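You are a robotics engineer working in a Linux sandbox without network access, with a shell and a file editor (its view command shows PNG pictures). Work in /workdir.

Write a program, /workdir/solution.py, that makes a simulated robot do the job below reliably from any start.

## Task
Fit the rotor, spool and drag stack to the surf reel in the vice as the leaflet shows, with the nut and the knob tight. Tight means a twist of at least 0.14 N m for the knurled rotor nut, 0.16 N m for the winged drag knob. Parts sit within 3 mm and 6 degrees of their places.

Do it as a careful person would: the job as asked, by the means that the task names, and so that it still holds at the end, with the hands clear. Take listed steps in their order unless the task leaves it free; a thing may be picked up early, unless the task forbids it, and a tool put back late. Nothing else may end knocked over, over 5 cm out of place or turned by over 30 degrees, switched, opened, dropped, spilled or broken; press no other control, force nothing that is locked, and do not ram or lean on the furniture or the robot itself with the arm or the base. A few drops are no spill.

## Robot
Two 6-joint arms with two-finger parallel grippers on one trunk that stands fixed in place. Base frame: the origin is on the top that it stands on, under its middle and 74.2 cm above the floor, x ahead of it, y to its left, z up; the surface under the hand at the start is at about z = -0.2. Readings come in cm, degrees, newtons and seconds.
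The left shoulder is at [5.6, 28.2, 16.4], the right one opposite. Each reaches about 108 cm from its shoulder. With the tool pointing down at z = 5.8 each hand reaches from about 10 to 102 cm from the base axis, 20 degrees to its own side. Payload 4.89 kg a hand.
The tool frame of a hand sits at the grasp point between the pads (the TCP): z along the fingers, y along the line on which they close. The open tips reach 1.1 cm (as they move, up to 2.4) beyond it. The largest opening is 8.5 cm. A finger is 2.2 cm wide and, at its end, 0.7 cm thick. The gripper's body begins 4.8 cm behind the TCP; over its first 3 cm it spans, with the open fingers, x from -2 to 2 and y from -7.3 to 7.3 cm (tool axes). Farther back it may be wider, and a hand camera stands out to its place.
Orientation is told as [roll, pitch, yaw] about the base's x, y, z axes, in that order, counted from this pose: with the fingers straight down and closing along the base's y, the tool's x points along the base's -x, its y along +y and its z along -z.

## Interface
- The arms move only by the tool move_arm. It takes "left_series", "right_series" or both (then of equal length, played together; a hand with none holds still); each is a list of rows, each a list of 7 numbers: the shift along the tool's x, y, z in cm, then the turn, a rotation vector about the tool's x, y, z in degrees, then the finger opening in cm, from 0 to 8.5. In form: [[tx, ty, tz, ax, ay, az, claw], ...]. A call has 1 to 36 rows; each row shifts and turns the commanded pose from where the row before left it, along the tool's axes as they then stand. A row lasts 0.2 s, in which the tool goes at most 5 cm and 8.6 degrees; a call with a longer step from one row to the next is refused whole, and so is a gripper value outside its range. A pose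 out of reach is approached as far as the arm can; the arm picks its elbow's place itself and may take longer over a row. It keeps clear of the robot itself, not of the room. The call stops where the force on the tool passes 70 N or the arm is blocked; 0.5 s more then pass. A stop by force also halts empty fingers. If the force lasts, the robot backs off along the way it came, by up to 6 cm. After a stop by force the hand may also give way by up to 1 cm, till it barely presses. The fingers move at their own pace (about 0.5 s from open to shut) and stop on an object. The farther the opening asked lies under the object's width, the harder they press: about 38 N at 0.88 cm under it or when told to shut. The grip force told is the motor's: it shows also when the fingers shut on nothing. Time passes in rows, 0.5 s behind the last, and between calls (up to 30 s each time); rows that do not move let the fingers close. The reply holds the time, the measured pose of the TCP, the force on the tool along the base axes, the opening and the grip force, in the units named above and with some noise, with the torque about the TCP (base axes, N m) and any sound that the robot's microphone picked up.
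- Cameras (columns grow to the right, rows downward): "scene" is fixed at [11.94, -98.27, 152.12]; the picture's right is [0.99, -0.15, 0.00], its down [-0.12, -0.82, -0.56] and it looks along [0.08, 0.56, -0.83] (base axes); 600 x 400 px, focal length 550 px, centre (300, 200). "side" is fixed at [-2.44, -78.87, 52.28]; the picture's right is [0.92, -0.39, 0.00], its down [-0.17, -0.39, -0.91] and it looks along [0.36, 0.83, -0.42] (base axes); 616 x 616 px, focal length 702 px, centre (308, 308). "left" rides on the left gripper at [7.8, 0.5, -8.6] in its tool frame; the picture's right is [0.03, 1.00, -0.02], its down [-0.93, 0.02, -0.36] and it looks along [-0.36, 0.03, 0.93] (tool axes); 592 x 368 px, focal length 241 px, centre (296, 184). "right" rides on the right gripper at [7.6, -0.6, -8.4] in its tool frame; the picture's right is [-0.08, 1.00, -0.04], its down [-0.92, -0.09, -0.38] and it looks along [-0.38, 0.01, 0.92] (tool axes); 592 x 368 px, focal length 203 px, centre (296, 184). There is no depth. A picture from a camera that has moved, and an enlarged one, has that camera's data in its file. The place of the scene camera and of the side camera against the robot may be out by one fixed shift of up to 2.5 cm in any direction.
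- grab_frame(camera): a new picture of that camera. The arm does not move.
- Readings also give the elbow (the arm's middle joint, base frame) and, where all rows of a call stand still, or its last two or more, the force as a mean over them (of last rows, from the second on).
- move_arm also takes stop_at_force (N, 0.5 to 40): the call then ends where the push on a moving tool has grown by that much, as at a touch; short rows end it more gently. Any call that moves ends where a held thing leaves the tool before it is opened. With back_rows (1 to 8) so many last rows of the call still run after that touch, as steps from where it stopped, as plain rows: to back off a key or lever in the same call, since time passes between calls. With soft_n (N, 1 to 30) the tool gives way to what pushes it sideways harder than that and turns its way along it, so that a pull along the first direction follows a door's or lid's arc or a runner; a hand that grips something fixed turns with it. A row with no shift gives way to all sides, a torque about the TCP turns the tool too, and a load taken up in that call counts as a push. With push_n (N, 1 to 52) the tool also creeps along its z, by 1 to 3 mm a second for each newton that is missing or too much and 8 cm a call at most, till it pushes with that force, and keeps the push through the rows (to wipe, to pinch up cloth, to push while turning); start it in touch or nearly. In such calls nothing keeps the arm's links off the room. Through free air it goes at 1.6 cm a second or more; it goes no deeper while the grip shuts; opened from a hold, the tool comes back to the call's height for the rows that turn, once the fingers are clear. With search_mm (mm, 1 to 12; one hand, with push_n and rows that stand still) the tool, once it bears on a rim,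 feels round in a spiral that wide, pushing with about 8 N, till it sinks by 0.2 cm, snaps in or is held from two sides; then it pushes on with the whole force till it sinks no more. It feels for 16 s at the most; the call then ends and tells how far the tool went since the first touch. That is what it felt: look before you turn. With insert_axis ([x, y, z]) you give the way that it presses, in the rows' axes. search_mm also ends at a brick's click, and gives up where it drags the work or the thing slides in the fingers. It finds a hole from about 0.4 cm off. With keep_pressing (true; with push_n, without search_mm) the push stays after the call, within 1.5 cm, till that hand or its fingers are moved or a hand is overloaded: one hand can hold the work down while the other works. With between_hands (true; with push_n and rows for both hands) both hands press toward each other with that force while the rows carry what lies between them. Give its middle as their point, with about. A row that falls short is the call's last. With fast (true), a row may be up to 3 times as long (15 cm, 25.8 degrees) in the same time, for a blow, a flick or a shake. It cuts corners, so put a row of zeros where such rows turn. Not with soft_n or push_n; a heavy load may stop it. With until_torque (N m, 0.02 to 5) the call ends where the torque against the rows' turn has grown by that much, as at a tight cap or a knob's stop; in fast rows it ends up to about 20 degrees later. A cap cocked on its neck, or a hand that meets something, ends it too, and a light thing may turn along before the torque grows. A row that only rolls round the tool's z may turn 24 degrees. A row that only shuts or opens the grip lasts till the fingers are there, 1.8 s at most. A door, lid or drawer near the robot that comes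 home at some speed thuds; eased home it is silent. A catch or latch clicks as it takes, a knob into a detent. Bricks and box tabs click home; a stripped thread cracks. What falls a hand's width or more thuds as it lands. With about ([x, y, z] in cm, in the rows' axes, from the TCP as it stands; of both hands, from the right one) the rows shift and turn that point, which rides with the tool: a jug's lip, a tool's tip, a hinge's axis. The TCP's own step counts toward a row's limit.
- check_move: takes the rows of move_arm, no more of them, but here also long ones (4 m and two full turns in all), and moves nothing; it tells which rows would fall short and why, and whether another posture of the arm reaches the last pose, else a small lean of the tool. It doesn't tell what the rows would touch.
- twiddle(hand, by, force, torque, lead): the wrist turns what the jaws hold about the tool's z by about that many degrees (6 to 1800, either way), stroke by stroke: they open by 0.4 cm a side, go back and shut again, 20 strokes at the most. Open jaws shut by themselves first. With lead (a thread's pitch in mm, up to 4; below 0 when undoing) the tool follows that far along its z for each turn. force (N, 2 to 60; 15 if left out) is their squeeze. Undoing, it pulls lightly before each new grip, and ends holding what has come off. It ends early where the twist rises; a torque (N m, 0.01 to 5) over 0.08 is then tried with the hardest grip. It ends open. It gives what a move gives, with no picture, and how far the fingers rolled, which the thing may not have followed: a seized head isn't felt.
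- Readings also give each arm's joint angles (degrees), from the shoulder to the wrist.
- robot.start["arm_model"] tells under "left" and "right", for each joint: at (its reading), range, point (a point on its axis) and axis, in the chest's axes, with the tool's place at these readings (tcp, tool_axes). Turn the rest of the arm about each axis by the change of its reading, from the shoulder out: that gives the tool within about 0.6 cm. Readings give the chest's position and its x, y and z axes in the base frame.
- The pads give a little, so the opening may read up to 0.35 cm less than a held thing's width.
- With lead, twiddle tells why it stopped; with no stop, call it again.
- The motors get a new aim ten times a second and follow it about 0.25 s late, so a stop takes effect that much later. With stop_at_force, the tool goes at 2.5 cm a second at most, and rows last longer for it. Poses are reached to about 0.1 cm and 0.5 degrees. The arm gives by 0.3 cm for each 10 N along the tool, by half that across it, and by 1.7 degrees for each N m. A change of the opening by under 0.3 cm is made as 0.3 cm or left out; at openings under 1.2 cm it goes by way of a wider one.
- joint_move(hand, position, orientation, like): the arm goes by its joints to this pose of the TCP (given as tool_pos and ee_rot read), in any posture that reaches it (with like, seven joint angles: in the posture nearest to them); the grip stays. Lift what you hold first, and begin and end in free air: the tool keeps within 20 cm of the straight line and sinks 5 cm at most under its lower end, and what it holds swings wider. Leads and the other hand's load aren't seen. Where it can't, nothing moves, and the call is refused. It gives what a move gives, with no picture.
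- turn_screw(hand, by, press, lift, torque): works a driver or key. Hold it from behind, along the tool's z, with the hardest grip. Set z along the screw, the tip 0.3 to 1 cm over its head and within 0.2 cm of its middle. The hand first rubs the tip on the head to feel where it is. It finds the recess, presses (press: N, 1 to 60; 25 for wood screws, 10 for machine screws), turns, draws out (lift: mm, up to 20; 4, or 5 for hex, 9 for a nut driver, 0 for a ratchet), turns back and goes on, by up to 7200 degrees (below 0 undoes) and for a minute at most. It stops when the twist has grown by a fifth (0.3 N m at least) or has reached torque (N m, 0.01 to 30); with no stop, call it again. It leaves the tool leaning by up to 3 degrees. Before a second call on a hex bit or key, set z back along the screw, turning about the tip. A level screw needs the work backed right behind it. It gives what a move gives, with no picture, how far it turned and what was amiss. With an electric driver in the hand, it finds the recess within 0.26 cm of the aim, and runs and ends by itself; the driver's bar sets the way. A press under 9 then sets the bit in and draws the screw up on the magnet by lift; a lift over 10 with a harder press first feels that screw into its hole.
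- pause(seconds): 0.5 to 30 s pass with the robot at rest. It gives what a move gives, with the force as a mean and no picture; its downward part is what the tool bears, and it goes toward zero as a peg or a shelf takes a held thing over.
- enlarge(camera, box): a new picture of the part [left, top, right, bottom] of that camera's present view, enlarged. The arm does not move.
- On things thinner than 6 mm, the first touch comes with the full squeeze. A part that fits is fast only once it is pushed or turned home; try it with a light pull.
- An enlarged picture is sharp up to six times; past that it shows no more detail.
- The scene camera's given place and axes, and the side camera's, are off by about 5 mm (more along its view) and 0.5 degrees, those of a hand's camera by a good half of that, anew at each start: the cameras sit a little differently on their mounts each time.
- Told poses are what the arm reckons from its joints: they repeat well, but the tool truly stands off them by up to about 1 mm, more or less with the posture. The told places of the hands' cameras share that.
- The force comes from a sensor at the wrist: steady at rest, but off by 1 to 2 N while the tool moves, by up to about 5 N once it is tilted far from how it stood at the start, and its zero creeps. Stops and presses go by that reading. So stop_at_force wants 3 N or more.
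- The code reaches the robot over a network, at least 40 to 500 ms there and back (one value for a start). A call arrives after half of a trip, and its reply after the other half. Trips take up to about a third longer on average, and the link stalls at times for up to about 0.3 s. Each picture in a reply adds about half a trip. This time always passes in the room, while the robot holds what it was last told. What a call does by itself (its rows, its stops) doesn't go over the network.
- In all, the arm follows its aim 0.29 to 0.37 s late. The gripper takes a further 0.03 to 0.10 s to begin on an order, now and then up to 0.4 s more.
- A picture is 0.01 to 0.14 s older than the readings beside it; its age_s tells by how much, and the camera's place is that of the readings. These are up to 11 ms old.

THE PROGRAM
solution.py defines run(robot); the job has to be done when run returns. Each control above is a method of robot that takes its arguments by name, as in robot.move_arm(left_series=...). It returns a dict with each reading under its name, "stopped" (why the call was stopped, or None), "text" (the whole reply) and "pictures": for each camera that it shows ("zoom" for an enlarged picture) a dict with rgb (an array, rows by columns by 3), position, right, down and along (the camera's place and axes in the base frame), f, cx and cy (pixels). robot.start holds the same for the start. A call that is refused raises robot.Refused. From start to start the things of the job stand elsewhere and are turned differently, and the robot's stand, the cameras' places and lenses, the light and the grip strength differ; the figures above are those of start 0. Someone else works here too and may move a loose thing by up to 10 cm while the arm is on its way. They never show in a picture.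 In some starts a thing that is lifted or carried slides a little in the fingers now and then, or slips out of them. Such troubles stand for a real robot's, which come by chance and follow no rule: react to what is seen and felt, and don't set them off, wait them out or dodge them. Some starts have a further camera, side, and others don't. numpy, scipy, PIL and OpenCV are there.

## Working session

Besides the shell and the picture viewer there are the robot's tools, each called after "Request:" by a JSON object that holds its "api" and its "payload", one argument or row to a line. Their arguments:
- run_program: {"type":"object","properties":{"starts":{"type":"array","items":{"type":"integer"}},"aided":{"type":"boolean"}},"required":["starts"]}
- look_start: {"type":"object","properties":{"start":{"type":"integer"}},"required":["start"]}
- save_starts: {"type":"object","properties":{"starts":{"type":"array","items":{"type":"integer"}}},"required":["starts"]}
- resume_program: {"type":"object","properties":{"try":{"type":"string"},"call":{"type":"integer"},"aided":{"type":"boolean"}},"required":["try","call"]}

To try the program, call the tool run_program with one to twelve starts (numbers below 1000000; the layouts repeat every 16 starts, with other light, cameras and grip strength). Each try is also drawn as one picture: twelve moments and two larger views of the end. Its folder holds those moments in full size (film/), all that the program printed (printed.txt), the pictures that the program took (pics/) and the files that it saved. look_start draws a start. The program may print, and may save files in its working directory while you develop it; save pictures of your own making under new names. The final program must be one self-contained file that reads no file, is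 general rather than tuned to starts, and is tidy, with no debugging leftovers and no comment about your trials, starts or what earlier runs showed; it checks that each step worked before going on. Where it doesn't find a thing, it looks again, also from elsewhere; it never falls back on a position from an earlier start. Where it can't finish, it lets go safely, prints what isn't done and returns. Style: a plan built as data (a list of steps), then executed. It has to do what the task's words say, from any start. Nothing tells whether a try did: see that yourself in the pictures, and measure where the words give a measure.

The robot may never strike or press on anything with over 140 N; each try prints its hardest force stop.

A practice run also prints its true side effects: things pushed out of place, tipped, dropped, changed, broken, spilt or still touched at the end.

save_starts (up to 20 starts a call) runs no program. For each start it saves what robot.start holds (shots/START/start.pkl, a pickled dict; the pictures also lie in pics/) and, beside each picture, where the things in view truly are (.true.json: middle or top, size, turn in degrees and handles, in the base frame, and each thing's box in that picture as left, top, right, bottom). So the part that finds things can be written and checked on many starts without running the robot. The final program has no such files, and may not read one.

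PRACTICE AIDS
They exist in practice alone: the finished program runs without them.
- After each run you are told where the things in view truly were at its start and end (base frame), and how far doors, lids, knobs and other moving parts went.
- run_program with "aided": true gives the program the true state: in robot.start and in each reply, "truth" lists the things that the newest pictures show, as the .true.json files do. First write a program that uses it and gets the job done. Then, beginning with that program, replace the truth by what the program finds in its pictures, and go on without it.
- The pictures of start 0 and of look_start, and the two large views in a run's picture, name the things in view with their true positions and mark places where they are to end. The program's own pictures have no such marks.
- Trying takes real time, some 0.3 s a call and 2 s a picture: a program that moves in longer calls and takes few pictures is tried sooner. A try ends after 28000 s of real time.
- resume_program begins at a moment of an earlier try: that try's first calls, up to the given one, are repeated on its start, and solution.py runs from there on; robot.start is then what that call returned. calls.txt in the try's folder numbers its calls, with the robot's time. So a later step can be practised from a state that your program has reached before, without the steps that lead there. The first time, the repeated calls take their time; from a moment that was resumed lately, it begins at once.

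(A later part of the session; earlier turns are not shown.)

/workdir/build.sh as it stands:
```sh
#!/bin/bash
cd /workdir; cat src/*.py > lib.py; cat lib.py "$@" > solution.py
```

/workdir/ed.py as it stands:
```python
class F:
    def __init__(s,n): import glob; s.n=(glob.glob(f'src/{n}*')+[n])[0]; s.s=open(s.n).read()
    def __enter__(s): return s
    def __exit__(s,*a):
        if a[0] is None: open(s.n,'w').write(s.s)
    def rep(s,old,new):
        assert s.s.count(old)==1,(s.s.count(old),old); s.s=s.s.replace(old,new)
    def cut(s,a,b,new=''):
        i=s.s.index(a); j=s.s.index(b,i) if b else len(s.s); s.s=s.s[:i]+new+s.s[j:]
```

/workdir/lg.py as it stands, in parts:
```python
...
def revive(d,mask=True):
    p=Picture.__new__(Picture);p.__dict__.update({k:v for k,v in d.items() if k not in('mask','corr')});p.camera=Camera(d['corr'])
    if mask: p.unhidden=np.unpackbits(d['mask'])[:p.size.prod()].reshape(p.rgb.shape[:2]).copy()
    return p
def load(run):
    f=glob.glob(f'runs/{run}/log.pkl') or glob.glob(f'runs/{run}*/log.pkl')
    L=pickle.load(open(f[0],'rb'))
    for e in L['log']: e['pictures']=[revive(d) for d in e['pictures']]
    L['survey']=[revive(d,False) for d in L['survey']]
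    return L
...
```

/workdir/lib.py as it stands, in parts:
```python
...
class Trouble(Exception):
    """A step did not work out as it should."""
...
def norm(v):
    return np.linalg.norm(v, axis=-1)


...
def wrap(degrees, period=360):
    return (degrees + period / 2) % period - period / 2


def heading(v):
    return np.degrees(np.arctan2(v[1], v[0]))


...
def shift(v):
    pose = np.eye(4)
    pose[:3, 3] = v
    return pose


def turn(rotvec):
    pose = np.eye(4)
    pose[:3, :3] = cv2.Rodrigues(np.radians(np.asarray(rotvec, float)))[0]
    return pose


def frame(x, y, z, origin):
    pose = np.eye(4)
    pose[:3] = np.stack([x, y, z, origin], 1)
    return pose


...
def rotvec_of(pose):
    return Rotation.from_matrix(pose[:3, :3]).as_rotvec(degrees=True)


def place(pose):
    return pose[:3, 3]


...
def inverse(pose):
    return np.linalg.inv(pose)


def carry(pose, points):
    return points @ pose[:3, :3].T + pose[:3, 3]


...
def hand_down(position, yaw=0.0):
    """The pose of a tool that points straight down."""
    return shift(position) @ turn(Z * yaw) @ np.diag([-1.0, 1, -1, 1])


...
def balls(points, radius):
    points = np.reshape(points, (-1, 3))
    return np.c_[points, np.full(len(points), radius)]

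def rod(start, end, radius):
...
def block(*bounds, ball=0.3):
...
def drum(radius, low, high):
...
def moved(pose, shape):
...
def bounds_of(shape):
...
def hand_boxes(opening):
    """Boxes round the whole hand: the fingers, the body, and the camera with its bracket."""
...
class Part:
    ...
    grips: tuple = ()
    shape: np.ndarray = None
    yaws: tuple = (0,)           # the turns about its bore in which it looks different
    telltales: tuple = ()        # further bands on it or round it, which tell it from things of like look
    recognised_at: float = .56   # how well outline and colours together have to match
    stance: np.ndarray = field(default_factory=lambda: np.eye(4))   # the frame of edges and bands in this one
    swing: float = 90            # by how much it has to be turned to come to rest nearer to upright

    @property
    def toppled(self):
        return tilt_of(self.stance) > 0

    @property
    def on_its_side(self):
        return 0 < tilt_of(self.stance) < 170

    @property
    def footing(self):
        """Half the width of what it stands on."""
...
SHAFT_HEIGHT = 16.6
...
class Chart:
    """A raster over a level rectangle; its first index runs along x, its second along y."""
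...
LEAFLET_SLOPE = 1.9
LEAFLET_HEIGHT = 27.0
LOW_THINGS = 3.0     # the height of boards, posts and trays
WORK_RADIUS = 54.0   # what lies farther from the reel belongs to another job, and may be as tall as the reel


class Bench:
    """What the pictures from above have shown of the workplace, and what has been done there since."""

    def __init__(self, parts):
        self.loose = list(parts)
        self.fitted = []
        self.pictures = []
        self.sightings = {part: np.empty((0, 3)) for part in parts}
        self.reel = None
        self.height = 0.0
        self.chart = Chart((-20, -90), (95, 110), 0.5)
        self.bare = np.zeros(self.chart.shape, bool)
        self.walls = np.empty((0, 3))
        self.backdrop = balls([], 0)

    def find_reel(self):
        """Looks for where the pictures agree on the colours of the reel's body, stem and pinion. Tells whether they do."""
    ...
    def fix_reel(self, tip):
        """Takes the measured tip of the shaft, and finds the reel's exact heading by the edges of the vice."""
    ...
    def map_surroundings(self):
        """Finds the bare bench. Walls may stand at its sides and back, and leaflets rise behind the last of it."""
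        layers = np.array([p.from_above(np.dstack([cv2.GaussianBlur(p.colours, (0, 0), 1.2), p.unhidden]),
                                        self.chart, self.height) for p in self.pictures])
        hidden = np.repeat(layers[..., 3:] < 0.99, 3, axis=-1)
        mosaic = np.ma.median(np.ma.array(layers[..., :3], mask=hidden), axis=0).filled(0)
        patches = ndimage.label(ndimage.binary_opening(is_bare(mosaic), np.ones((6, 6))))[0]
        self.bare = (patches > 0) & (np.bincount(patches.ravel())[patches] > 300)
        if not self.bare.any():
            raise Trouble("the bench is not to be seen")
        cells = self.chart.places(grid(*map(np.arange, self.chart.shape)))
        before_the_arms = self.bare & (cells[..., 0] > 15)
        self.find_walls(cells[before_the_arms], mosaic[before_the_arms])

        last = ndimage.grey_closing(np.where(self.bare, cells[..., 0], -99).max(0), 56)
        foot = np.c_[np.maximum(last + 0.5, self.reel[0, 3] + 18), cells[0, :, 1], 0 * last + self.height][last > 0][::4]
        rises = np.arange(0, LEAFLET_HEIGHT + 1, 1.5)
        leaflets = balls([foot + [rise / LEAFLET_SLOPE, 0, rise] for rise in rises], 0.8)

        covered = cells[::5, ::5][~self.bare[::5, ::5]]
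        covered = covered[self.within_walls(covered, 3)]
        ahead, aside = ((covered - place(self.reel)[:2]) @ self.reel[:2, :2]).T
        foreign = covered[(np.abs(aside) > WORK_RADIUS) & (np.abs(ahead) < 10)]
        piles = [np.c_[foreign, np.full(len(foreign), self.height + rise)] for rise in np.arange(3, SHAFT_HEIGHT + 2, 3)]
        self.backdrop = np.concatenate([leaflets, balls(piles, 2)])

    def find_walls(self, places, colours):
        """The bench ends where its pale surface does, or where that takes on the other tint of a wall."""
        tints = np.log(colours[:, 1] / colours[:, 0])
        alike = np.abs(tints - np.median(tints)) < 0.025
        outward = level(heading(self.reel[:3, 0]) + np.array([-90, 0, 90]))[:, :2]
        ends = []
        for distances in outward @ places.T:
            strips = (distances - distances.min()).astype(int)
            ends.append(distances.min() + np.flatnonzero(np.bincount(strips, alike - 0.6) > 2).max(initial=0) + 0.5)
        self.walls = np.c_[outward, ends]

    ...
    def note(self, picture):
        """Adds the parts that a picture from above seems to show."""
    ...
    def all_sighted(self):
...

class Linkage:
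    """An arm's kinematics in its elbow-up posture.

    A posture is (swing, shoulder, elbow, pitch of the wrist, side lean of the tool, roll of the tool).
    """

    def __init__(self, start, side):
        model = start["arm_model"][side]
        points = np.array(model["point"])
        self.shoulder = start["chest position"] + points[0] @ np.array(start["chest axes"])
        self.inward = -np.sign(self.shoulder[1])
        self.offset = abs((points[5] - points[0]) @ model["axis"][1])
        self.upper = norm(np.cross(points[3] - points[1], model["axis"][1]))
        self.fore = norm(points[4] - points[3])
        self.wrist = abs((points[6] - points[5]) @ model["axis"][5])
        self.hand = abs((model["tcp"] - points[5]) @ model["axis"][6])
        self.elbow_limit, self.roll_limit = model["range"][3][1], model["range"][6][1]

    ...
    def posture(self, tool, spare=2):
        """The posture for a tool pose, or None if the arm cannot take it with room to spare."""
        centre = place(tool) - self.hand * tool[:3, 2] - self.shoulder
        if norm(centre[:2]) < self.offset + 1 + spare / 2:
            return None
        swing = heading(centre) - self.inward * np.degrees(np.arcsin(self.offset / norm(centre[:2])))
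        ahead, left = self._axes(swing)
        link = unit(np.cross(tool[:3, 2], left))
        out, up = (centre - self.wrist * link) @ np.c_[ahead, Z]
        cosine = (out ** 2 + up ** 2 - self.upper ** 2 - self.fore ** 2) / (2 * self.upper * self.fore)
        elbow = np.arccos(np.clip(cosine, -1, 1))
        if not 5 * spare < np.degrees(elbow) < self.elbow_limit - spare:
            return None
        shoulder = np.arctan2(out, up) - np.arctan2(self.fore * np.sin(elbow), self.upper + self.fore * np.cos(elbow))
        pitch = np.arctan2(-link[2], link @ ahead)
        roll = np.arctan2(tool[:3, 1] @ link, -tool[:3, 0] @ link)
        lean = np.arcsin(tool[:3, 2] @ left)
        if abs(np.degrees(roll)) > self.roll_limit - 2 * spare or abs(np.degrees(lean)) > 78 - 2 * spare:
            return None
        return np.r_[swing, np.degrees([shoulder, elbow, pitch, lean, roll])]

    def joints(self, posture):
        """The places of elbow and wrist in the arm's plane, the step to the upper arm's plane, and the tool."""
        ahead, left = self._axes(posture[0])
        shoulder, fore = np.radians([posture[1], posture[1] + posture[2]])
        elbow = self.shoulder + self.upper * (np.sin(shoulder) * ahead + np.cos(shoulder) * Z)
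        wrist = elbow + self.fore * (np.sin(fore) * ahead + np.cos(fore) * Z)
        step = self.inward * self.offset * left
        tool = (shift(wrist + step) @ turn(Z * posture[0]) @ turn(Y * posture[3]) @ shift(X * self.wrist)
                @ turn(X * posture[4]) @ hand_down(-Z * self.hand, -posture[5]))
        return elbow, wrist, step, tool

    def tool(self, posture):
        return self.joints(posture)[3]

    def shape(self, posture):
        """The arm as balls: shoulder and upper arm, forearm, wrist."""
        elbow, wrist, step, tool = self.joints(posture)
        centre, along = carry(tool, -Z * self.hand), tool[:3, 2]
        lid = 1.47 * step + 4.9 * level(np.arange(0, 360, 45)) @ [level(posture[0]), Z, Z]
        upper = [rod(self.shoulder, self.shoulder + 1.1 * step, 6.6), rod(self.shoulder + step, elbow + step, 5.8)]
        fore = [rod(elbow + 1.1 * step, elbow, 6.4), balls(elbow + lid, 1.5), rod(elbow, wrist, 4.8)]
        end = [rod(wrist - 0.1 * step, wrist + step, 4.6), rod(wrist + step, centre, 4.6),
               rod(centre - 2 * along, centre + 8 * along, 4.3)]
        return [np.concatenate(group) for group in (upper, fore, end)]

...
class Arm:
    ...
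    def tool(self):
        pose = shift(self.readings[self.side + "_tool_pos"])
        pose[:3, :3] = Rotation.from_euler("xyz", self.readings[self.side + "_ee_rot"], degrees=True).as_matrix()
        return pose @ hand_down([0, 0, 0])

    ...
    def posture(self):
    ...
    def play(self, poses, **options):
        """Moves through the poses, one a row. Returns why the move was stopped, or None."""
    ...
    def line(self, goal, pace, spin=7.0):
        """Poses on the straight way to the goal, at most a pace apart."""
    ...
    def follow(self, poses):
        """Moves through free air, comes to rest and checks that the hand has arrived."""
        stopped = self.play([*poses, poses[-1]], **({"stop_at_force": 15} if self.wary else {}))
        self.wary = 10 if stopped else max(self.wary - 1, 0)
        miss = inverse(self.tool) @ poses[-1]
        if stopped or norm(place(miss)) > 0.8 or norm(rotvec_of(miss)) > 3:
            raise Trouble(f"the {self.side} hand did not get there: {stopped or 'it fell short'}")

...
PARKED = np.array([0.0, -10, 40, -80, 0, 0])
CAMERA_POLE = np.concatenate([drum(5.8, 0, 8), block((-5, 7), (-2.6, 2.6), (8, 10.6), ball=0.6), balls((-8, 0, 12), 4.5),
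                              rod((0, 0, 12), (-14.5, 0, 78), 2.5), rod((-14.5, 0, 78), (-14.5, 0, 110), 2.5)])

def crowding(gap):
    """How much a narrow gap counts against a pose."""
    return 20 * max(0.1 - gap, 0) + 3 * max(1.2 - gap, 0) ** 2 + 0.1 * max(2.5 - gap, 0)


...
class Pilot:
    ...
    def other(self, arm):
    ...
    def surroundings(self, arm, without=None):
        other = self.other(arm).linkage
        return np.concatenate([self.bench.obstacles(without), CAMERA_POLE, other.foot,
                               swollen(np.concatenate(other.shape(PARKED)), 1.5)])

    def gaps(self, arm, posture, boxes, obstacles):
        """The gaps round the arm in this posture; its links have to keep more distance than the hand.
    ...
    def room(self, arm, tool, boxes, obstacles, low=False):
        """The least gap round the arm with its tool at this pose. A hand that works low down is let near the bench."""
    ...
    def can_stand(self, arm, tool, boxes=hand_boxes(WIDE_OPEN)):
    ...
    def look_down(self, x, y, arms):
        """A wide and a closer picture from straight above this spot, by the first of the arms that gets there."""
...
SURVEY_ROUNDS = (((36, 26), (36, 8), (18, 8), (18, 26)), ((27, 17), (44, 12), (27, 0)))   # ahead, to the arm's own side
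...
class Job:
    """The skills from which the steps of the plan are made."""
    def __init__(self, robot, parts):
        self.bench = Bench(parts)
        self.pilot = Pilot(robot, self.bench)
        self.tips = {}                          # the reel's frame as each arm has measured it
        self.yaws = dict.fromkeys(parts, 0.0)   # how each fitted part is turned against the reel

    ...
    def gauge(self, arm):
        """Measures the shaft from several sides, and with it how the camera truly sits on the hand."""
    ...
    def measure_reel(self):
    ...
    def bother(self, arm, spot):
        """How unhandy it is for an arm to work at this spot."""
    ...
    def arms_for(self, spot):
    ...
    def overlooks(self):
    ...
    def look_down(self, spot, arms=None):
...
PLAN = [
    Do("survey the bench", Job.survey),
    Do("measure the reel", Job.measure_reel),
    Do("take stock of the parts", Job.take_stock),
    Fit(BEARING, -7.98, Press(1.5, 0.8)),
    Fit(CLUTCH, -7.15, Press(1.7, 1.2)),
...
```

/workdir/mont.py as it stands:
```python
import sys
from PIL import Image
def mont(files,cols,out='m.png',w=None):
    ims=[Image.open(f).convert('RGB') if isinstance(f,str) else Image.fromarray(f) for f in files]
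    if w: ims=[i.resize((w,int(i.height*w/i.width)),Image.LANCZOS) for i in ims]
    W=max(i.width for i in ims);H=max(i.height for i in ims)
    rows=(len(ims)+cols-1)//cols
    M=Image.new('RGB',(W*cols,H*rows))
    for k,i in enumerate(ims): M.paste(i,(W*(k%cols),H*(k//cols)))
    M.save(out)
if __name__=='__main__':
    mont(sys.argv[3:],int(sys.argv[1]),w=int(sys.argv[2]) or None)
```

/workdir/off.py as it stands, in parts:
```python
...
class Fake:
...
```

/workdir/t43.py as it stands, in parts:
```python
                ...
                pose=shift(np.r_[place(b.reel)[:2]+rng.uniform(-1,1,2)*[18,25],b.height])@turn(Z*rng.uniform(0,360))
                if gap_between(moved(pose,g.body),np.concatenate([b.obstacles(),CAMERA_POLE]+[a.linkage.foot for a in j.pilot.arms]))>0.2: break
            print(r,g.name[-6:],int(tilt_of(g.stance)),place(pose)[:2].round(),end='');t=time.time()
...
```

```bash
cd /workdir && cat off.py; cat old/src_044/*.py > lib_old.py; python - <<'EOF'
from ed import F
with F('e') as f:
    f.rep('''    def __init__(self, start, side):
        model = start["arm_model"][side]
        points = np.array(model["point"])
        self.shoulder = start["chest position"] + points[0] @ np.array(start["chest axes"])
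''','''    def __init__(self, start, side):
        model = start["arm_model"][side]
        points = np.array(model["point"])
        self.shoulder = start["chest position"] + carry(lean_of_stand(start), points[0])
        self.leaning = shift(self.shoulder) @ lean_of_stand(start) @ shift(-self.shoulder)
        self.righting = inverse(self.leaning)
''')
    f.rep('''class Linkage:''','''def lean_of_stand(start):
    return turn(rotvec_of(frame(*start["chest axes"], Z * 0)))


class Linkage:''')
    f.rep('''        centre = place(tool) - self.hand * tool[:3, 2] - self.shoulder
''','''        tool = self.righting @ tool
        centre = place(tool) - self.hand * tool[:3, 2] - self.shoulder
''')
    f.rep('''    def joints(self, posture):
        """The places of elbow and wrist in the arm's plane, the step to the upper arm's plane, and the tool."""''',
'''    def _joints(self, posture):
        """On an upright stand: elbow and wrist in the arm's plane, the step to the upper arm's plane, and the tool."""''')
    f.rep("return self.joints(posture)[3]","return self.leaning @ self._joints(posture)[3]")
    f.rep("tool = self.joints(posture)","tool = self._joints(posture)")
    f.rep("return [np.concatenate(group) for group in","return [moved(self.leaning, np.concatenate(group)) for group in")
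    f.rep('''        stopped = self.play([*poses, poses[-1]], **({"stop_at_force": 15} if self.wary else {}))
        self.wary = 10 if stopped else max(self.wary - 1, 0)
''','''        behind = [self.tool] * 3 + poses
        stopped = self.play([*poses, poses[-1]], **({"stop_at_force": 15} if self.wary else {}))
        self.wary = 10 if stopped else max(self.wary - 1, 0)
        if stopped and "something outside" in stopped:
            self.play(self.line(behind[np.argmin([norm(place(pose) - place(self.tool)) for pose in poses])], 1.5))
''')
with F('f') as f:
    f.cut("CAMERA_POLE = ","\n\ndef crowding")
    f.rep("CAMERA_POLE, other.foot","self.bench.pole, other.foot")
with F('d') as f:
    f.rep('''may be as tall as the reel
''','''may be as tall as the reel
CAMERA_POLE = np.concatenate([drum(5.8, 0, 8), block((-5, 7), (-2.6, 2.6), (8, 10.6), ball=0.6), balls((-8, 0, 12), 4.5),
                              rod((0, 0, 12), (-14.5, 0, 78), 2.5), rod((-14.5, 0, 78), (-14.5, 0, 110), 2.5)])
BACK_OF_POLE = np.array([-17.0, 0, 78])
''')
    f.rep('''    def __init__(self, parts):
''','''    def __init__(self, parts, stand):
        self.pole, self.robots_back = moved(stand, CAMERA_POLE), carry(stand, BACK_OF_POLE)[:2]
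''')
    f.rep("Chart((-20, -90), (95, 110), 0.5)","Chart((-20, -90), (125, 110), 0.5)")
    f.rep("self.walls = np.empty((0, 3))","self.walls = np.array([[-1, 0, -self.robots_back[0] - 5]])   # till more is known: right behind, and askew")
    f.cut("        last = ndimage.grey_closing","        covered = cells[::5, ::5]",'''        ahead, aside = ((cells[self.bare] - place(self.reel)[:2]) @ self.reel[:2, :2]).T
        lanes = np.arange(aside.min(), aside.max(), 0.5)
        last = ndimage.grey_closing(ndimage.maximum(ahead, np.digitize(aside, lanes), np.arange(len(lanes)) + 1), 56)
        foot = np.c_[np.maximum(last + 0.5, 18), lanes, np.full(len(lanes), -SHAFT_HEIGHT)][::4]
        rises = np.arange(0, LEAFLET_HEIGHT + 1, 1.5)
        leaflets = moved(self.reel, balls([foot + [rise / LEAFLET_SLOPE, 0, rise] for rise in rises], 0.8))

''')
    f.rep("self.walls = np.c_[outward, ends]","self.walls = np.c_[outward, np.maximum(ends, outward @ self.robots_back)]")
with F('g') as f:
    f.rep("Bench(parts)","Bench(parts, lean_of_stand(robot.start))")
EOF
./build.sh; cat > t51.py <<'EOF'
from off import *
class R:
    def __init__(s,n): s.start=pickle.load(open(f'shots/{n}/start.pkl','rb'))
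for n in (0,5,12,3001):
    j=Job(R(n),[s.part for s in PLAN if isinstance(s,Fit)]);p=j.pilot
    print(n,j.bench.walls)
    for a in p.arms:
        o=[]
        for x,y in ((36,26),(36,8),(18,8),(18,26),(44,36),(44,24),(44,12),(27,17)):
            tool = frame(Y, X, -Z, np.array([x, -y*a.linkage.inward, 48.0])) @ inverse(a.mount)
            ps=a.linkage.posture(tool)
            S=np.concatenate(a.linkage.shape(ps))
            o.append(f"{x},{y}: {p.gaps(a,ps,hand_boxes(8.5),p.surroundings(a))[5]:.1f} (xmax {bounds_of(S)[0,1]:.0f} |y| {np.abs(bounds_of(S)[1]).max():.0f})")
        print(' ',*o,'park %.1f'%p.gaps(a,PARKED,hand_boxes(8.5),p.surroundings(a))[5],'now',p.gaps(a,a.posture,hand_boxes(8.5),p.surroundings(a)).round(1),a.posture.round(1))
EOF
python t51.py
```

```text
from lg import *
np.set_printoptions(suppress=True,linewidth=170,precision=2)
class Fake:
    class Refused(Exception): pass
    def __init__(s,start): s.start=start
def job_of(L,note=True):
    j=Job(Fake(L['start']),[s.part for s in PLAN if isinstance(s,Fit)]);b=j.bench
    b.pictures=L['survey'];b.reel=L['reel'];b.height=L['height'];b.map_surroundings()
    j.tips={a:L['tips'].get(a.side,L['reel']) for a in j.pilot.arms}
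    if note:
        for p in b.pictures:b.note(p)
    return j
def put(arm,tool):
    arm.readings[arm.side+'_tool_pos']=place(tool);arm.readings[arm.side+'_ee_rot']=Rotation.from_matrix((tool@hand_down([0,0,0]))[:3,:3]).as_euler('xyz',degrees=True)
def silhouette(im,p,shape,col=(255,0,0)):
    m=np.zeros(im.shape[:2],np.uint8);d=carry(inverse(p.pose),shape[:,:3])[:,2];ok=d>shape[:,3]+2
    for u,r in zip(p.project(shape[ok,:3]),p.f*shape[ok,3]/d[ok]):
        if np.abs(u).max()<1e4: cv2.circle(m,u.astype(int).tolist(),int(r),1,-1)
    cv2.drawContours(im,cv2.findContours(m,cv2.RETR_EXTERNAL,cv2.CHAIN_APPROX_NONE)[0],-1,col,1);return im
def wire(im,p,boxes,pose,col=(0,255,0)):
    for b in boxes:
        c=p.project(carry(pose,grid(*b)))
        for ax in range(3):
            for u,v in np.moveaxis(c,ax,2).reshape(-1,2,2):
                if max(np.abs(u).max(),np.abs(v).max())<1e4: cv2.line(im,u.astype(int).tolist(),v.astype(int).tolist(),col,1,cv2.LINE_AA)
    return im
def bright(p): return np.ascontiguousarray((255*np.clip(p.colours/230,0,1)**.7).astype(np.uint8))
0 [[-1.  0. 12.]]
  36,26: 3.0 (xmax 54 |y| 49) 36,8: 3.0 (xmax 54 |y| 49) 18,8: -6.6 (xmax 36 |y| 53) 18,26: -12.1 (xmax 36 |y| 51) 44,36: 3.0 (xmax 62 |y| 53) 44,24: 3.0 (xmax 62 |y| 49) 44,12: 3.0 (xmax 62 |y| 49) 27,17: -2.9 (xmax 45 |y| 51) park 3.0 now [6.8 4.  4.  4.  4.  3. ] [-1.5 -7.7 92.7 -0.   0.  -1.6]
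  36,26: 3.0 (xmax 54 |y| 49) 36,8: 3.0 (xmax 54 |y| 49) 18,8: -5.8 (xmax 37 |y| 53) 18,26: -12.1 (xmax 36 |y| 52) 44,36: 3.0 (xmax 62 |y| 53) 44,24: 3.0 (xmax 62 |y| 49) 44,12: 3.0 (xmax 62 |y| 49) 27,17: -2.5 (xmax 45 |y| 51) park 3.0 now [6.8 4.  4.  4.  4.  3. ] [10.3  0.7 85.  -0.   0.  10.3]
5 [[-1.  0. 12.]]
  36,26: 3.0 (xmax 55 |y| 49) 36,8: 3.0 (xmax 55 |y| 49) 18,8: -4.8 (xmax 38 |y| 52) 18,26: -10.9 (xmax 37 |y| 51) 44,36: 3.0 (xmax 63 |y| 52) 44,24: 3.0 (xmax 63 |y| 49) 44,12: 3.0 (xmax 63 |y| 49) 27,17: -1.2 (xmax 46 |y| 50) park 3.0 now [6.8 4.  4.  4.  4.  3. ] [73.3 -9.4 90.6 -0.   0.  73.3]
  36,26: 3.0 (xmax 54 |y| 49) 36,8: 3.0 (xmax 54 |y| 49) 18,8: -6.6 (xmax 36 |y| 53) 18,26: -11.7 (xmax 36 |y| 50) 44,36: 3.0 (xmax 62 |y| 54) 44,24: 3.0 (xmax 62 |y| 49) 44,12: 3.0 (xmax 62 |y| 49) 27,17: -2.7 (xmax 45 |y| 51) park 3.0 now [6.8 4.  4.  4.  4.  0.7] [40.9  7.6 79.5  0.1 -0.  41. ]
12 [[-1.  0. 12.]]
  36,26: 3.0 (xmax 55 |y| 49) 36,8: 3.0 (xmax 55 |y| 49) 18,8: -5.4 (xmax 37 |y| 52) 18,26: -11.5 (xmax 37 |y| 51) 44,36: 3.0 (xmax 63 |y| 53) 44,24: 3.0 (xmax 63 |y| 49) 44,12: 3.0 (xmax 63 |y| 49) 27,17: -1.9 (xmax 46 |y| 51) park 3.0 now [6.8 4.  4.  4.  4.  1.4] [  3.7 -12.6 101.9  -0.    0.    3.7]
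  36,26: 3.0 (xmax 55 |y| 49) 36,8: 3.0 (xmax 55 |y| 49) 18,8: -6.1 (xmax 37 |y| 53) 18,26: -11.1 (xmax 37 |y| 50) 44,36: 3.0 (xmax 63 |y| 54) 44,24: 3.0 (xmax 63 |y| 49) 44,12: 3.0 (xmax 63 |y| 49) 27,17: -2.1 (xmax 46 |y| 51) park 3.0 now [6.8 4.  4.  4.  4.  3. ] [25.   3.2 78.3 -0.   0.1 24.9]
3001 [[-1.    0.    3.57]]
  36,26: -3.4 (xmax 54 |y| 50) 36,8: -4.3 (xmax 54 |y| 49) 18,8: -11.9 (xmax 39 |y| 55) 18,26: -20.4 (xmax 36 |y| 53) 44,36: 2.6 (xmax 62 |y| 53) 44,24: 0.7 (xmax 62 |y| 49) 44,12: -2.6 (xmax 62 |y| 49) 27,17: -10.3 (xmax 45 |y| 53) park -0.1 now [1.2 4.  4.  4.  4.  1.6] [  5.   -7.8 135.3  15.2  -0.    0.1]
  36,26: -2.2 (xmax 55 |y| 49) 36,8: -3.6 (xmax 55 |y| 49) 18,8: -13.8 (xmax 38 |y| 56) 18,26: -19.2 (xmax 37 |y| 49) 44,36: 2.4 (xmax 63 |y| 55) 44,24: 1.6 (xmax 63 |y| 49) 44,12: -1.8 (xmax 63 |y| 49) 27,17: -10.8 (xmax 46 |y| 52) park -0.2 now [ 6.6  4.   4.   4.   4.  -8.1] [ -0.6 -20.8 134.    0.5   0.3   0.6]
```

```bash
cd /workdir && python - <<'EOF'
from off import *
for n in (0,3001):
    s=pickle.load(open(f'shots/{n}/start.pkl','rb'))
    for side in ('left','right'):
        m=s['arm_model'][side];k=Linkage(s,side)
        if side=='left':print(np.c_[m['point'],m['axis']],m['tcp'],m['at'])
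        q=s[side+'_joint angles']
        ps=np.array([-q[0],q[1],q[3],q[1]+q[3]-q[4],q[5]-90,-q[6]])
        print(n,side,k.shoulder,np.array([k.offset,k.upper,k.fore,k.wrist,k.hand]),place(k.tool(ps)),s[side+'_tool_pos'])
EOF
```

```text
[[ 6.   42.    0.    0.    0.   -1.  ]
 [ 5.64 28.2   0.    0.03  1.    0.  ]
 [ 5.64 28.2   0.    0.    0.    0.  ]
 [ 0.26 41.45 42.12  0.03  1.    0.  ]
 [39.3  40.42 45.58 -0.03 -1.    0.  ]
 [38.96 27.73 45.58  1.   -0.03  0.  ]
 [48.96 27.45 35.59 -0.    0.    1.  ]] [48.97, 27.44, 21.39] [1.51, -7.74, 0.0, 92.66, 84.96, 89.95, 1.59]
0 left [ 6.01 41.99 16.39] [13.4  42.51 39.21 10.   24.2 ] [49.   27.46 37.74] [48.97, 27.43, 37.77]
0 right [  6.01 -42.01  16.39] [13.4  42.5  39.21 10.01 24.2 ] [ 57.31 -37.71  37.57] [52.46, -19.94, 37.58]
[[ 4.69 41.86  1.1   0.11  0.01 -0.99]
 [ 5.9  28.12  1.07 -0.09  1.    0.  ]
 [ 5.9  28.12  1.07  0.    0.    0.  ]
 [-7.82 39.97 41.68 -0.09  1.    0.  ]
 [26.44 43.02 22.88  0.09 -1.   -0.  ]
 [27.55 30.37 22.85  0.98  0.09 -0.16]
 [35.82 31.11 11.4   0.16  0.01  0.99]] [33.6, 30.94, -2.62] [-4.97, -11.12, 0.0, 135.95, 109.62, 89.96, -0.02]
3001 left [ 6.67 41.91 16.42] [13.39 42.5  39.2  10.   24.2 ] [34.15 30.77  6.92] [35.32, 30.86, 5.69]
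3001 right [  6.48 -42.08  16.43] [13.4  42.5  39.2  10.   24.21] [ 35.63 -28.51  13.25] [37.19, -28.97, 12.97]
```

```bash
cd /workdir && python - <<'EOF'
from ed import F
with F('e') as f:
    f.rep('''        self.shoulder = start["chest position"] + carry(lean_of_stand(start), points[0])
''','''        self.shoulder = carry(tool_as_read(start, side) @ inverse(frame(*model["tool_axes"], model["tcp"])), points[0])
''')
    f.rep('''class Linkage:''','''def tool_as_read(readings, side):
    pose = shift(readings[side + "_tool_pos"])
    pose[:3, :3] = Rotation.from_euler("xyz", readings[side + "_ee_rot"], degrees=True).as_matrix()
    return pose @ hand_down([0, 0, 0])


class Linkage:''')
    f.cut('''        pose = shift(self.readings[self.side + "_tool_pos"])''','''
    @property
    def posture''','''        return tool_as_read(self.readings, self.side)
''')
EOF
./build.sh; python - <<'EOF'
from off import *
for n in (0,5,12,3001):
    s=pickle.load(open(f'shots/{n}/start.pkl','rb'))
    for side in ('left','right'):
        k=Linkage(s,side);print(n,side,k.shoulder,k.posture(tool_as_read(s,side)),s[side+'_joint angles'])
EOF
python t51.py | tail -3; cat lg.py
```

```text
0 left [ 5.98 41.99 16.42] [-1.55 -7.69 92.69 -0.    0.   -1.65] [1.5, -7.7, 0.0, 92.7, 85.0, 90.0, 1.6]
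0 right [  5.98 -41.99  16.41] [10.28  0.76 85.04 -0.    0.   10.28] [10.3, 0.8, 0.0, 85.0, 85.8, 90.0, 10.3]
5 left [ 6.   42.01 16.4 ] [73.34 -9.4  90.67 -0.    0.   73.34] [-73.3, -9.4, 0.0, 90.7, 81.3, 90.0, -73.3]
5 right [  5.97 -42.01  16.43] [40.88  7.65 79.56  0.14 -0.01 40.98] [40.9, 7.6, 0.0, 79.5, 87.1, 90.0, 41.0]
12 left [ 6.02 42.01 16.43] [  3.65 -12.58 101.94  -0.     0.     3.72] [-3.6, -12.6, 0.0, 101.9, 89.3, 90.0, -3.7]
12 right [  5.98 -41.99  16.39] [24.94  3.23 78.32 -0.04  0.09 24.92] [25.0, 3.2, 0.0, 78.3, 81.6, 90.0, 25.0]
3001 left [ 7.88 42.05 15.22] [  4.94 -11.08 135.94  15.24  -0.04   0.02] [-5.0, -11.1, 0.0, 135.9, 109.6, 90.0, 0.0]
3001 right [  7.66 -41.95  16.17] [ -0.86 -23.13 135.11   0.48   0.3    0.32] [-0.8, -23.1, 0.0, 135.1, 111.5, 89.7, 0.4]
3001 [[-1.    0.    3.57]]
  36,26: -3.2 (xmax 54 |y| 50) 36,8: -3.3 (xmax 54 |y| 49) 18,8: -11.0 (xmax 39 |y| 56) 18,26: -19.9 (xmax 36 |y| 54) 44,36: 3.0 (xmax 62 |y| 53) 44,24: 1.8 (xmax 62 |y| 49) 44,12: -1.5 (xmax 62 |y| 49) 27,17: -9.9 (xmax 45 |y| 54) park 1.2 now [1.2 4.  4.  4.  4.  0.4] [  4.9 -11.1 135.9  15.2  -0.    0. ]
  36,26: -2.2 (xmax 55 |y| 49) 36,8: -2.5 (xmax 55 |y| 49) 18,8: -13.4 (xmax 38 |y| 56) 18,26: -19.0 (xmax 37 |y| 49) 44,36: 3.0 (xmax 63 |y| 54) 44,24: 2.8 (xmax 63 |y| 49) 44,12: -0.7 (xmax 63 |y| 49) 27,17: -10.7 (xmax 46 |y| 52) park 1.0 now [ 6.4  4.   4.   4.   4.  -8.6] [ -0.9 -23.1 135.1   0.5   0.3   0.3]
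from lib import *
import lib,pickle,glob,sys
from mont import mont
PARTS={p.name:p for p in vars(lib).values() if isinstance(p,Part)}
def revive(d,mask=True):
    p=Picture.__new__(Picture);p.__dict__.update({k:v for k,v in d.items() if k not in('mask','corr')});p.camera=Camera(d['corr'])
    if mask: p.unhidden=np.unpackbits(d['mask'])[:p.size.prod()].reshape(p.rgb.shape[:2]).copy()
    return p
def load(run):
    f=glob.glob(f'runs/{run}/log.pkl') or glob.glob(f'runs/{run}*/log.pkl')
    L=pickle.load(open(f[0],'rb'))
    for e in L['log']: e['pictures']=[revive(d) for d in e['pictures']]
    L['survey']=[revive(d,False) for d in L['survey']]
    return L
def draw(part,pose,p,col=(255,0,255),im=None,text=None):
    if im is None:
        im=p.rgb.copy()
        c,_=cv2.findContours(1-p.unhidden,cv2.RETR_LIST,cv2.CHAIN_APPROX_NONE);cv2.drawContours(im,c,-1,(0,255,255),1)
    if pose is not None:
      for u in p.project(carry(pose,outline(part,pose,p)[0])):
        if np.abs(u).max()<5000: cv2.circle(im,tuple(np.round((u-.5)*8).astype(int)),7,col,-1,cv2.LINE_AA,3)
    if text: cv2.putText(im,text,(4,16),0,.5,(255,255,0),1,cv2.LINE_AA)
    return im
def show(L,idx,cols=3,w=592):
    ims=[]
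    for i in idx:
        e=L['log'][i]
        for p in e['pictures']: ims.append(draw(PARTS[e['part']],e['pose'],p,text=f"{i} {e['tag']}"))
    mont(ims,cols,w=w)
if __name__=='__main__':
    show(load(sys.argv[1]),[int(a) for a in sys.argv[4:]],int(sys.argv[2]),int(sys.argv[3]))
```

```bash
cd /workdir && python - <<'EOF'
from ed import F
with F('f') as f:
    f.rep("PARKED = np.array([0.0, -10, 40, -80, 0, 0])","PARKED = np.array([0.0, -6, 34, -80, 0, 0])")
with F('g') as f:
    f.cut("SURVEY_ROUNDS =","GAUGE_VIEWS",'''SURVEY_ROUNDS = (((36, 26), (36, 8)), ((44, 38), (44, 28), (44, 12)))   # ahead, to the arm's own side
NEAR_ROUND = ((18, 8), (18, 26))
''')
    f.cut("    def survey(self):","    def gauge",'''    def overfly(self, spots, arms):
        for arm, (x, y) in itertools.product(arms, spots):
            self.bench.pictures += self.pilot.look_down(x, -y * arm.linkage.inward, [arm])

    def survey(self):
        """Finds the reel first. Only when that has told where walls may stand do the elbows go back for nearer views."""
        for spots in SURVEY_ROUNDS:
            self.overfly(spots, self.pilot.arms)
            if self.bench.pictures and self.bench.find_reel():
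                self.bench.map_surroundings()
                self.overfly(NEAR_ROUND, self.pilot.arms[::-1])
                self.bench.find_reel()
                self.bench.map_surroundings()
                return
        raise Trouble("the reel is not to be seen")

''')
    f.cut('''        """Picks out the parts in the pictures''','''
    # -------- finding a part''','''        """Picks out the parts in the pictures and looks at what is least well seen, the more so while any is missing."""
        bench, fresh = self.bench, self.bench.pictures
        while fresh:
            bench.map_surroundings()
            for picture in fresh:
                bench.note(picture)
            distances = cdist(self.overlooks(), [place(picture.pose)[:2] for picture in bench.pictures]).min(1)
            spots = self.overlooks()[np.argsort(-distances)[:np.sum(distances > (22 if bench.all_sighted() else 14))]]
            fresh = next(filter(None, (self.pilot.look_down(*spot, self.arms_for(spot)) for spot in spots)), [])
            bench.pictures += fresh
''')
EOF
./build.sh; sed -i 's/CAMERA_POLE\]/b.pole]/' t43.py; cat > t52.py <<'EOF'
# first-round-only reel finding and walls, against the logged final values
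from off import *
import multiprocessing as mp
cv2.setNumThreads(1)
def one(r):
    L=pickle.load(open(r+'/log.pkl','rb'))
    for d in L['survey']: d['corr']=np.eye(4)
    P=[revive(d,False) for d in L['survey'][:16]]
    j=Job(Fake(L['start']),[]);b=j.bench
    b.pictures=[p for p in P if place(p.pose)[0]>30]
    if not b.find_reel(): return r[5:],'NOT FOUND'
    e=wrap(heading(b.reel[:3,0])-heading(L['reel'][:3,0]));d=norm((place(b.reel)-place(L['reel']))[:2])
    b.map_surroundings()
    w=b.walls[:,2]-b.walls[:,:2]@place(b.reel)[:2];w0=L['walls'][:,2]-L['walls'][:,:2]@place(L['reel'])[:2]
    ok=''.join('.x'[not j.pilot.can_stand(a,frame(Y,X,-Z,np.array([x,-y*a.linkage.inward,48.]))@inverse(a.mount))] for a in j.pilot.arms for x,y in NEAR_ROUND)
    b.fix_reel(place(b.reel));e2=wrap(heading(b.reel[:3,0])-heading(L['reel'][:3,0]))
    return r[14:],'%.0f %.1f fix %.1f'%(e,d,e2),w.round(),w0.round(),ok
if __name__=='__main__':
    for o in mp.Pool(2).map(one,sorted(sum([glob.glob(f'runs/{a}*') for a in sys.argv[1:]],[]))): print(*o)
EOF
python t52.py 034 035 040 043
```

```text
100 -2 0.1 fix 0.0 [84. 44. 60.] [72. 42. 60.] ....
102 4 1.3 fix 3.0 [91. 45. 58.] [91. 44. 60.] xx..
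106 0 0.3 fix -2.0 [96. 42. 59.] [97. 43. 60.] ....
107 -1 0.6 fix -1.8 [83. 42. 59.] [84. 43. 60.] ....
108 3 0.5 fix 1.2 [92. 44. 59.] [92. 43. 60.] xx..
111 2 0.5 fix 10.2 [88. 44. 60.] [89. 43. 59.] ....
112 2 0.2 fix -1.2 [87. 43. 59.] [89. 43. 60.] x...
115 3 0.3 fix 1.2 [89. 45. 59.] [89. 43. 59.] x...
117 2 0.3 fix 2.0 [112.  43.  60.] [113.  43.  59.] ....
120 0 0.3 fix -5.0 [94. 43. 59.] [95. 43. 60.] xx..
126 -0 0.1 fix 0.8 [87. 44. 60.] [87. 43. 60.] ....
98 0 0.2 fix -1.0 [93. 42. 58.] [94. 43. 60.] ....
106 0 0.3 fix -2.0 [96. 42. 59.] [96. 42. 60.] ....
128 1 0.4 fix 1.5 [92. 43. 59.] [92. 42. 60.] xx..
129 1 0.3 fix 0.2 [86. 43. 60.] [87. 43. 60.] ....
131 -1 0.3 fix -0.8 [88. 41. 59.] [89. 43. 59.] ....
132 -2 0.5 fix 0.8 [84. 44. 60.] [84. 42. 60.] ....
133 -3 0.3 fix -1.0 [116.  46.  60.] [115.  43.  60.] ..xx
134 -1 0.4 fix -2.0 [92. 42. 59.] [91. 43. 60.] xx..
135 2 0.4 fix 1.0 [83. 44. 59.] [84. 43. 59.] xx..
137 1 0.8 fix -5.2 [120.  43.  57.] [121.  46.  59.] ..xx
138 0 0.2 fix -0.8 [97. 41. 58.] [96. 43. 60.] ....
140 -1 0.2 fix -1.0 [93. 43. 59.] [93. 43. 60.] x...
141 1 0.3 fix 0.2 [92. 42. 58.] [92. 43. 60.] ....
144 1 0.4 fix 1.0 [92. 42. 60.] [92. 43. 60.] x...
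145 1 0.3 fix 0.5 [89. 43. 59.] [89. 43. 60.] xx..
146 2 0.2 fix -0.2 [91. 43. 59.] [91. 43. 60.] ....
147 -1 0.2 fix -0.2 [90. 38. 60.] [89. 39. 59.] ....
148 -2 0.4 fix -1.0 [83. 44. 61.] [84. 42. 60.] ....
149 1 0.8 fix 2.0 [114.  42.  60.] [114.  43.  60.] ....
152 -0 0.3 fix -5.8 [90. 42. 59.] [90. 43. 60.] .x..
155 -1 0.3 fix 0.5 [88. 43. 60.] [88. 44. 59.] ....
156 -2 0.3 fix -1.0 [84. 40. 59.] [85. 43. 60.] .x..
157 0 0.7 fix 2.5 [117.  40.  58.] [118.  43.  59.] ..xx
158 -1 0.1 fix -0.5 [88. 43. 60.] [89. 42. 61.] ....
159 -2 0.4 fix -4.5 [82. 44. 60.] [84. 43. 59.] ....
2001 1 0.5 fix 0.0 [90. 42. 59.] [93. 43. 60.] .x..
2009 -0 0.3 fix 1.5 [121.  44.  60.] [122.  43.  60.] ..xx
2014 -0 0.2 fix 0.2 [87. 42. 59.] [88. 43. 60.] ....
```

```bash
cd /workdir && python - <<'EOF'
from ed import F
with F('g') as f:
    f.rep("((44, 38), (44, 28), (44, 12)))","((36, 40), (36, 32), (36, 17)))")
    f.cut("    def overfly(","    def survey",'''    def overfly(self, spots, arms):
        """Takes pictures from above these spots, or from a little farther ahead where an arm has no room."""
        for arm, (x, y) in itertools.product(arms, spots):
            views = (self.pilot.look_down(x + ahead, -y * arm.linkage.inward, [arm]) for ahead in range(0, 9, 2))
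            self.bench.pictures += next(filter(None, views), [])

''')
    f.rep("if self.bench.pictures and self.bench.find_reel():","if len(self.bench.pictures) > 4 and self.bench.find_reel():")
    f.cut("    def measure_reel","        for tip in self.tips.values()",'''    def measure_reel(self):
        for arm in 2 * sorted(self.pilot.arms, key=lambda arm: self.bother(arm, place(self.bench.reel))):
            if arm not in self.tips and self.gauge(arm):
                self.bench.fix_reel(place(self.tips[arm]))
                self.bench.map_surroundings()
        if not self.tips:
            raise Trouble("the shaft could not be measured")
''')
    f.rep('''good=float(arm in self.tips))
''','''good=float(arm in self.tips))
        return arm in self.tips
''')
    f.rep("and with it how the camera truly sits on the hand.","and with it how the camera sits on the hand. Tells whether it could.")
EOF
./build.sh x_trace.py; grep -n "Grip(\|Pinch(" src/b2_parts.py
```

```text
144:class Pinch(Grip):
191:        grips = tuple(Grip(width or 2 * middle, z - .6, z - .25, (0, 180), (x, 0), demerit=.3 * rank)
220:RIM_GRIPS = Grip(3.28, -.35, -.2), Pinch(3.28, .2, demerit=2)
224:    (Band(.93, 1.1, .8, SILVER), Band(.7, .93, .8, SEAL), Band(.52, .7, .8, SILVER)), (Grip(2.2, .25, .55),))
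228:    (Band(.75, 1.34, 1.2, SILVER), Band(.54, .75, 1.5, GOLD)), (Grip(2.72, .45, .8),))
232:    (Band(.8, 1.9, 1.8, ORANGE),), (Grip(3.8, .9, 1.3),))
238:    (Band(.58, 2.7, 2.2, BLUE),), tuple(Grip(.89, 4, 4.5, (0, 180), (0, y)) for y in (3.87, -3.87)),
244:    (Band(.58, 1.08, 1.4, GOLD),), (Grip(2.2, .5, 1),), telltales=(Band(1.55, 1.9, .8, PALE),))
248:    (Band(.42, 1.03, .8, GREEN),), (Grip(2.2, .2, .55),))
252:    (Band(1.86, 2.98, 4.3, SILVER),), (Grip(5.9, 3.4, 3.8),))
264:    (*(Grip(.98, 1.25, 1.8, (0, 180), (x, 0), .4 * x * x, floor=1.2) for x in (0, 1, -1, 1.6, -1.6)),
265:     Grip(3.7, 1.25, 1.8, (90, 270), demerit=.4, floor=1.1), Grip(4.2, .35, .55, demerit=.8)),
281:             CLUTCH.upturned(CLUTCH_RACE, (Band(.75, 1.34, 0, SILVER), Band(.54, .75, 0, SILVER)), Grip(2.72, .7, 1.1))],
283:           HOOD.upturned(HOOD_SHELL, (Band(1.2, 1.9, 0, ORANGE),), Grip(3.8, .9, 1.3))],
287:            SPOOL.upturned(SPOOL_UNDERSIDE, (Band(2.7, 3.05, 0, GOLD),), Grip(6.1, 3.2, 3.7))],
288:    PLATE: [PLATE.upturned(PLATE_UNDERSIDE, (Band(.4, 1.65, 0, RED),), Grip(3.28, .25, .4, ahead=.9), swing=104)],
290:           KNOB.upturned(KNOB_UNDERSIDE, (Band(.5, 2, .3, DARK),), Grip(4.2, 1, 1.3), swing=105)],
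```

Request:
{"api": "run_program", "payload": {
  "starts": [3001,4025],
  "aided": true
}}

```text
start 3001: the program ran to its end; ended at 201 s after 13 calls; force stops 0; side effects: none; picture: runs/048_start3001/film.png
truly, at the start (base frame, cm): pinion bearing middle [70.4, 16.3, 1.4], turned -15.0 degrees; roller clutch middle [52.0, 16.6, 0.6], turned -88.0 degrees; clutch hood middle [77.6, 2.7, 0.8], turned -153.0 degrees; surf reel rotor middle [84.0, 27.2, 3.5], turned -85.0 degrees; click wheel middle [46.1, 27.4, 0.2], turned 0.0 degrees; surf reel spool middle [92.5, 32.2, 2.0], turned -113.0 degrees; carbon drag disc middle [39.7, 28.3, 1.5], turned -4.0 degrees; steel drag disc middle [41.4, 35.1, 1.5], turned 161.0 degrees; carbon drag disc middle [33.2, 29.9, 1.5], turned -7.0 degrees; bronze drag disc middle [34.9, 36.7, 1.5], turned -179.0 degrees; carbon drag disc middle [26.8, 31.5, 1.5], turned -9.0 degrees; pressure plate middle [28.4, 38.3, 1.7], turned 168.0 degrees; knurled rotor nut middle [57.1, 4.2, 0.5], turned -11.0 degrees; winged drag knob middle [26.3, 0.8, 1.0], turned -87.0 degrees; white parts board middle [33.3, 30.3, 0.8], turned -14.0 degrees; leaflet middle [57.2, 56.9, 13.1], turned -8.0 degrees
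truly, at the end (base frame, cm): pinion bearing middle [70.4, 16.3, 1.4], turned -15.0 degrees; roller clutch middle [52.0, 16.6, 0.6], turned -88.0 degrees; clutch hood middle [77.6, 2.7, 0.8], turned -153.0 degrees; surf reel rotor middle [84.0, 27.2, 3.5], turned -85.0 degrees; click wheel middle [46.1, 27.4, 0.2], turned 0.0 degrees; surf reel spool middle [92.5, 32.2, 2.0], turned -113.0 degrees; carbon drag disc middle [39.7, 28.3, 1.5], turned -4.0 degrees; steel drag disc middle [41.4, 35.1, 1.5], turned 161.0 degrees; carbon drag disc middle [33.2, 29.9, 1.5], turned -7.0 degrees; bronze drag disc middle [34.9, 36.7, 1.5], turned -179.0 degrees; carbon drag disc middle [26.8, 31.5, 1.5], turned -9.0 degrees; pressure plate middle [28.4, 38.3, 1.7], turned 168.0 degrees; knurled rotor nut middle [57.1, 4.2, 0.5], turned -11.0 degrees; winged drag knob middle [26.3, 0.8, 1.0], turned -87.0 degrees

start 4025: the program ran to its end; ended at 220 s after 18 calls; force stops 0; side effects: none; picture: runs/048_start4025/film.png
truly, at the start (base frame, cm): pinion bearing middle [70.4, 16.3, 1.6], turned -15.0 degrees; roller clutch middle [52.0, 16.6, 0.8], turned -88.0 degrees; clutch hood middle [77.6, 2.7, 1.0], turned -153.0 degrees; surf reel rotor middle [84.0, 27.2, 3.8], turned -85.0 degrees; click wheel middle [46.1, 27.4, 0.4], turned 0.0 degrees; surf reel spool middle [92.5, 32.2, 2.2], turned -113.0 degrees; carbon drag disc middle [39.7, 28.3, 1.7], turned -4.0 degrees; steel drag disc middle [41.4, 35.1, 1.7], turned 161.0 degrees; carbon drag disc middle [33.2, 29.9, 1.7], turned -7.0 degrees; bronze drag disc middle [34.9, 36.7, 1.7], turned -179.0 degrees; carbon drag disc middle [26.8, 31.5, 1.7], turned -9.0 degrees; pressure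 plate middle [28.4, 38.3, 1.9], turned 168.0 degrees; knurled rotor nut middle [57.1, 4.2, 0.7], turned -11.0 degrees; winged drag knob middle [26.3, 0.8, 1.2], turned -87.0 degrees; white parts board middle [33.3, 30.3, 1.0], turned -14.0 degrees; leaflet middle [55.8, 56.5, 13.3], turned -8.0 degrees
truly, at the end (base frame, cm): pinion bearing middle [70.4, 16.3, 1.6], turned -15.0 degrees; roller clutch middle [52.0, 16.6, 0.8], turned -88.0 degrees; clutch hood middle [77.6, 2.7, 1.0], turned -153.0 degrees; surf reel rotor middle [84.0, 27.2, 3.8], turned -85.0 degrees; click wheel middle [46.1, 27.4, 0.4], turned 0.0 degrees; surf reel spool middle [92.5, 32.2, 2.2], turned -113.0 degrees; carbon drag disc middle [39.7, 28.3, 1.7], turned -4.0 degrees; steel drag disc middle [41.4, 35.1, 1.7], turned 161.0 degrees; carbon drag disc middle [33.2, 29.9, 1.7], turned -7.0 degrees; bronze drag disc middle [34.9, 36.7, 1.7], turned -179.0 degrees; carbon drag disc middle [26.8, 31.5, 1.7], turned -9.0 degrees; pressure plate middle [28.4, 38.3, 1.9], turned 168.0 degrees; knurled rotor nut middle [57.1, 4.2, 0.7], turned -11.0 degrees; winged drag knob middle [26.3, 0.8, 1.2], turned -87.0 degrees
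```

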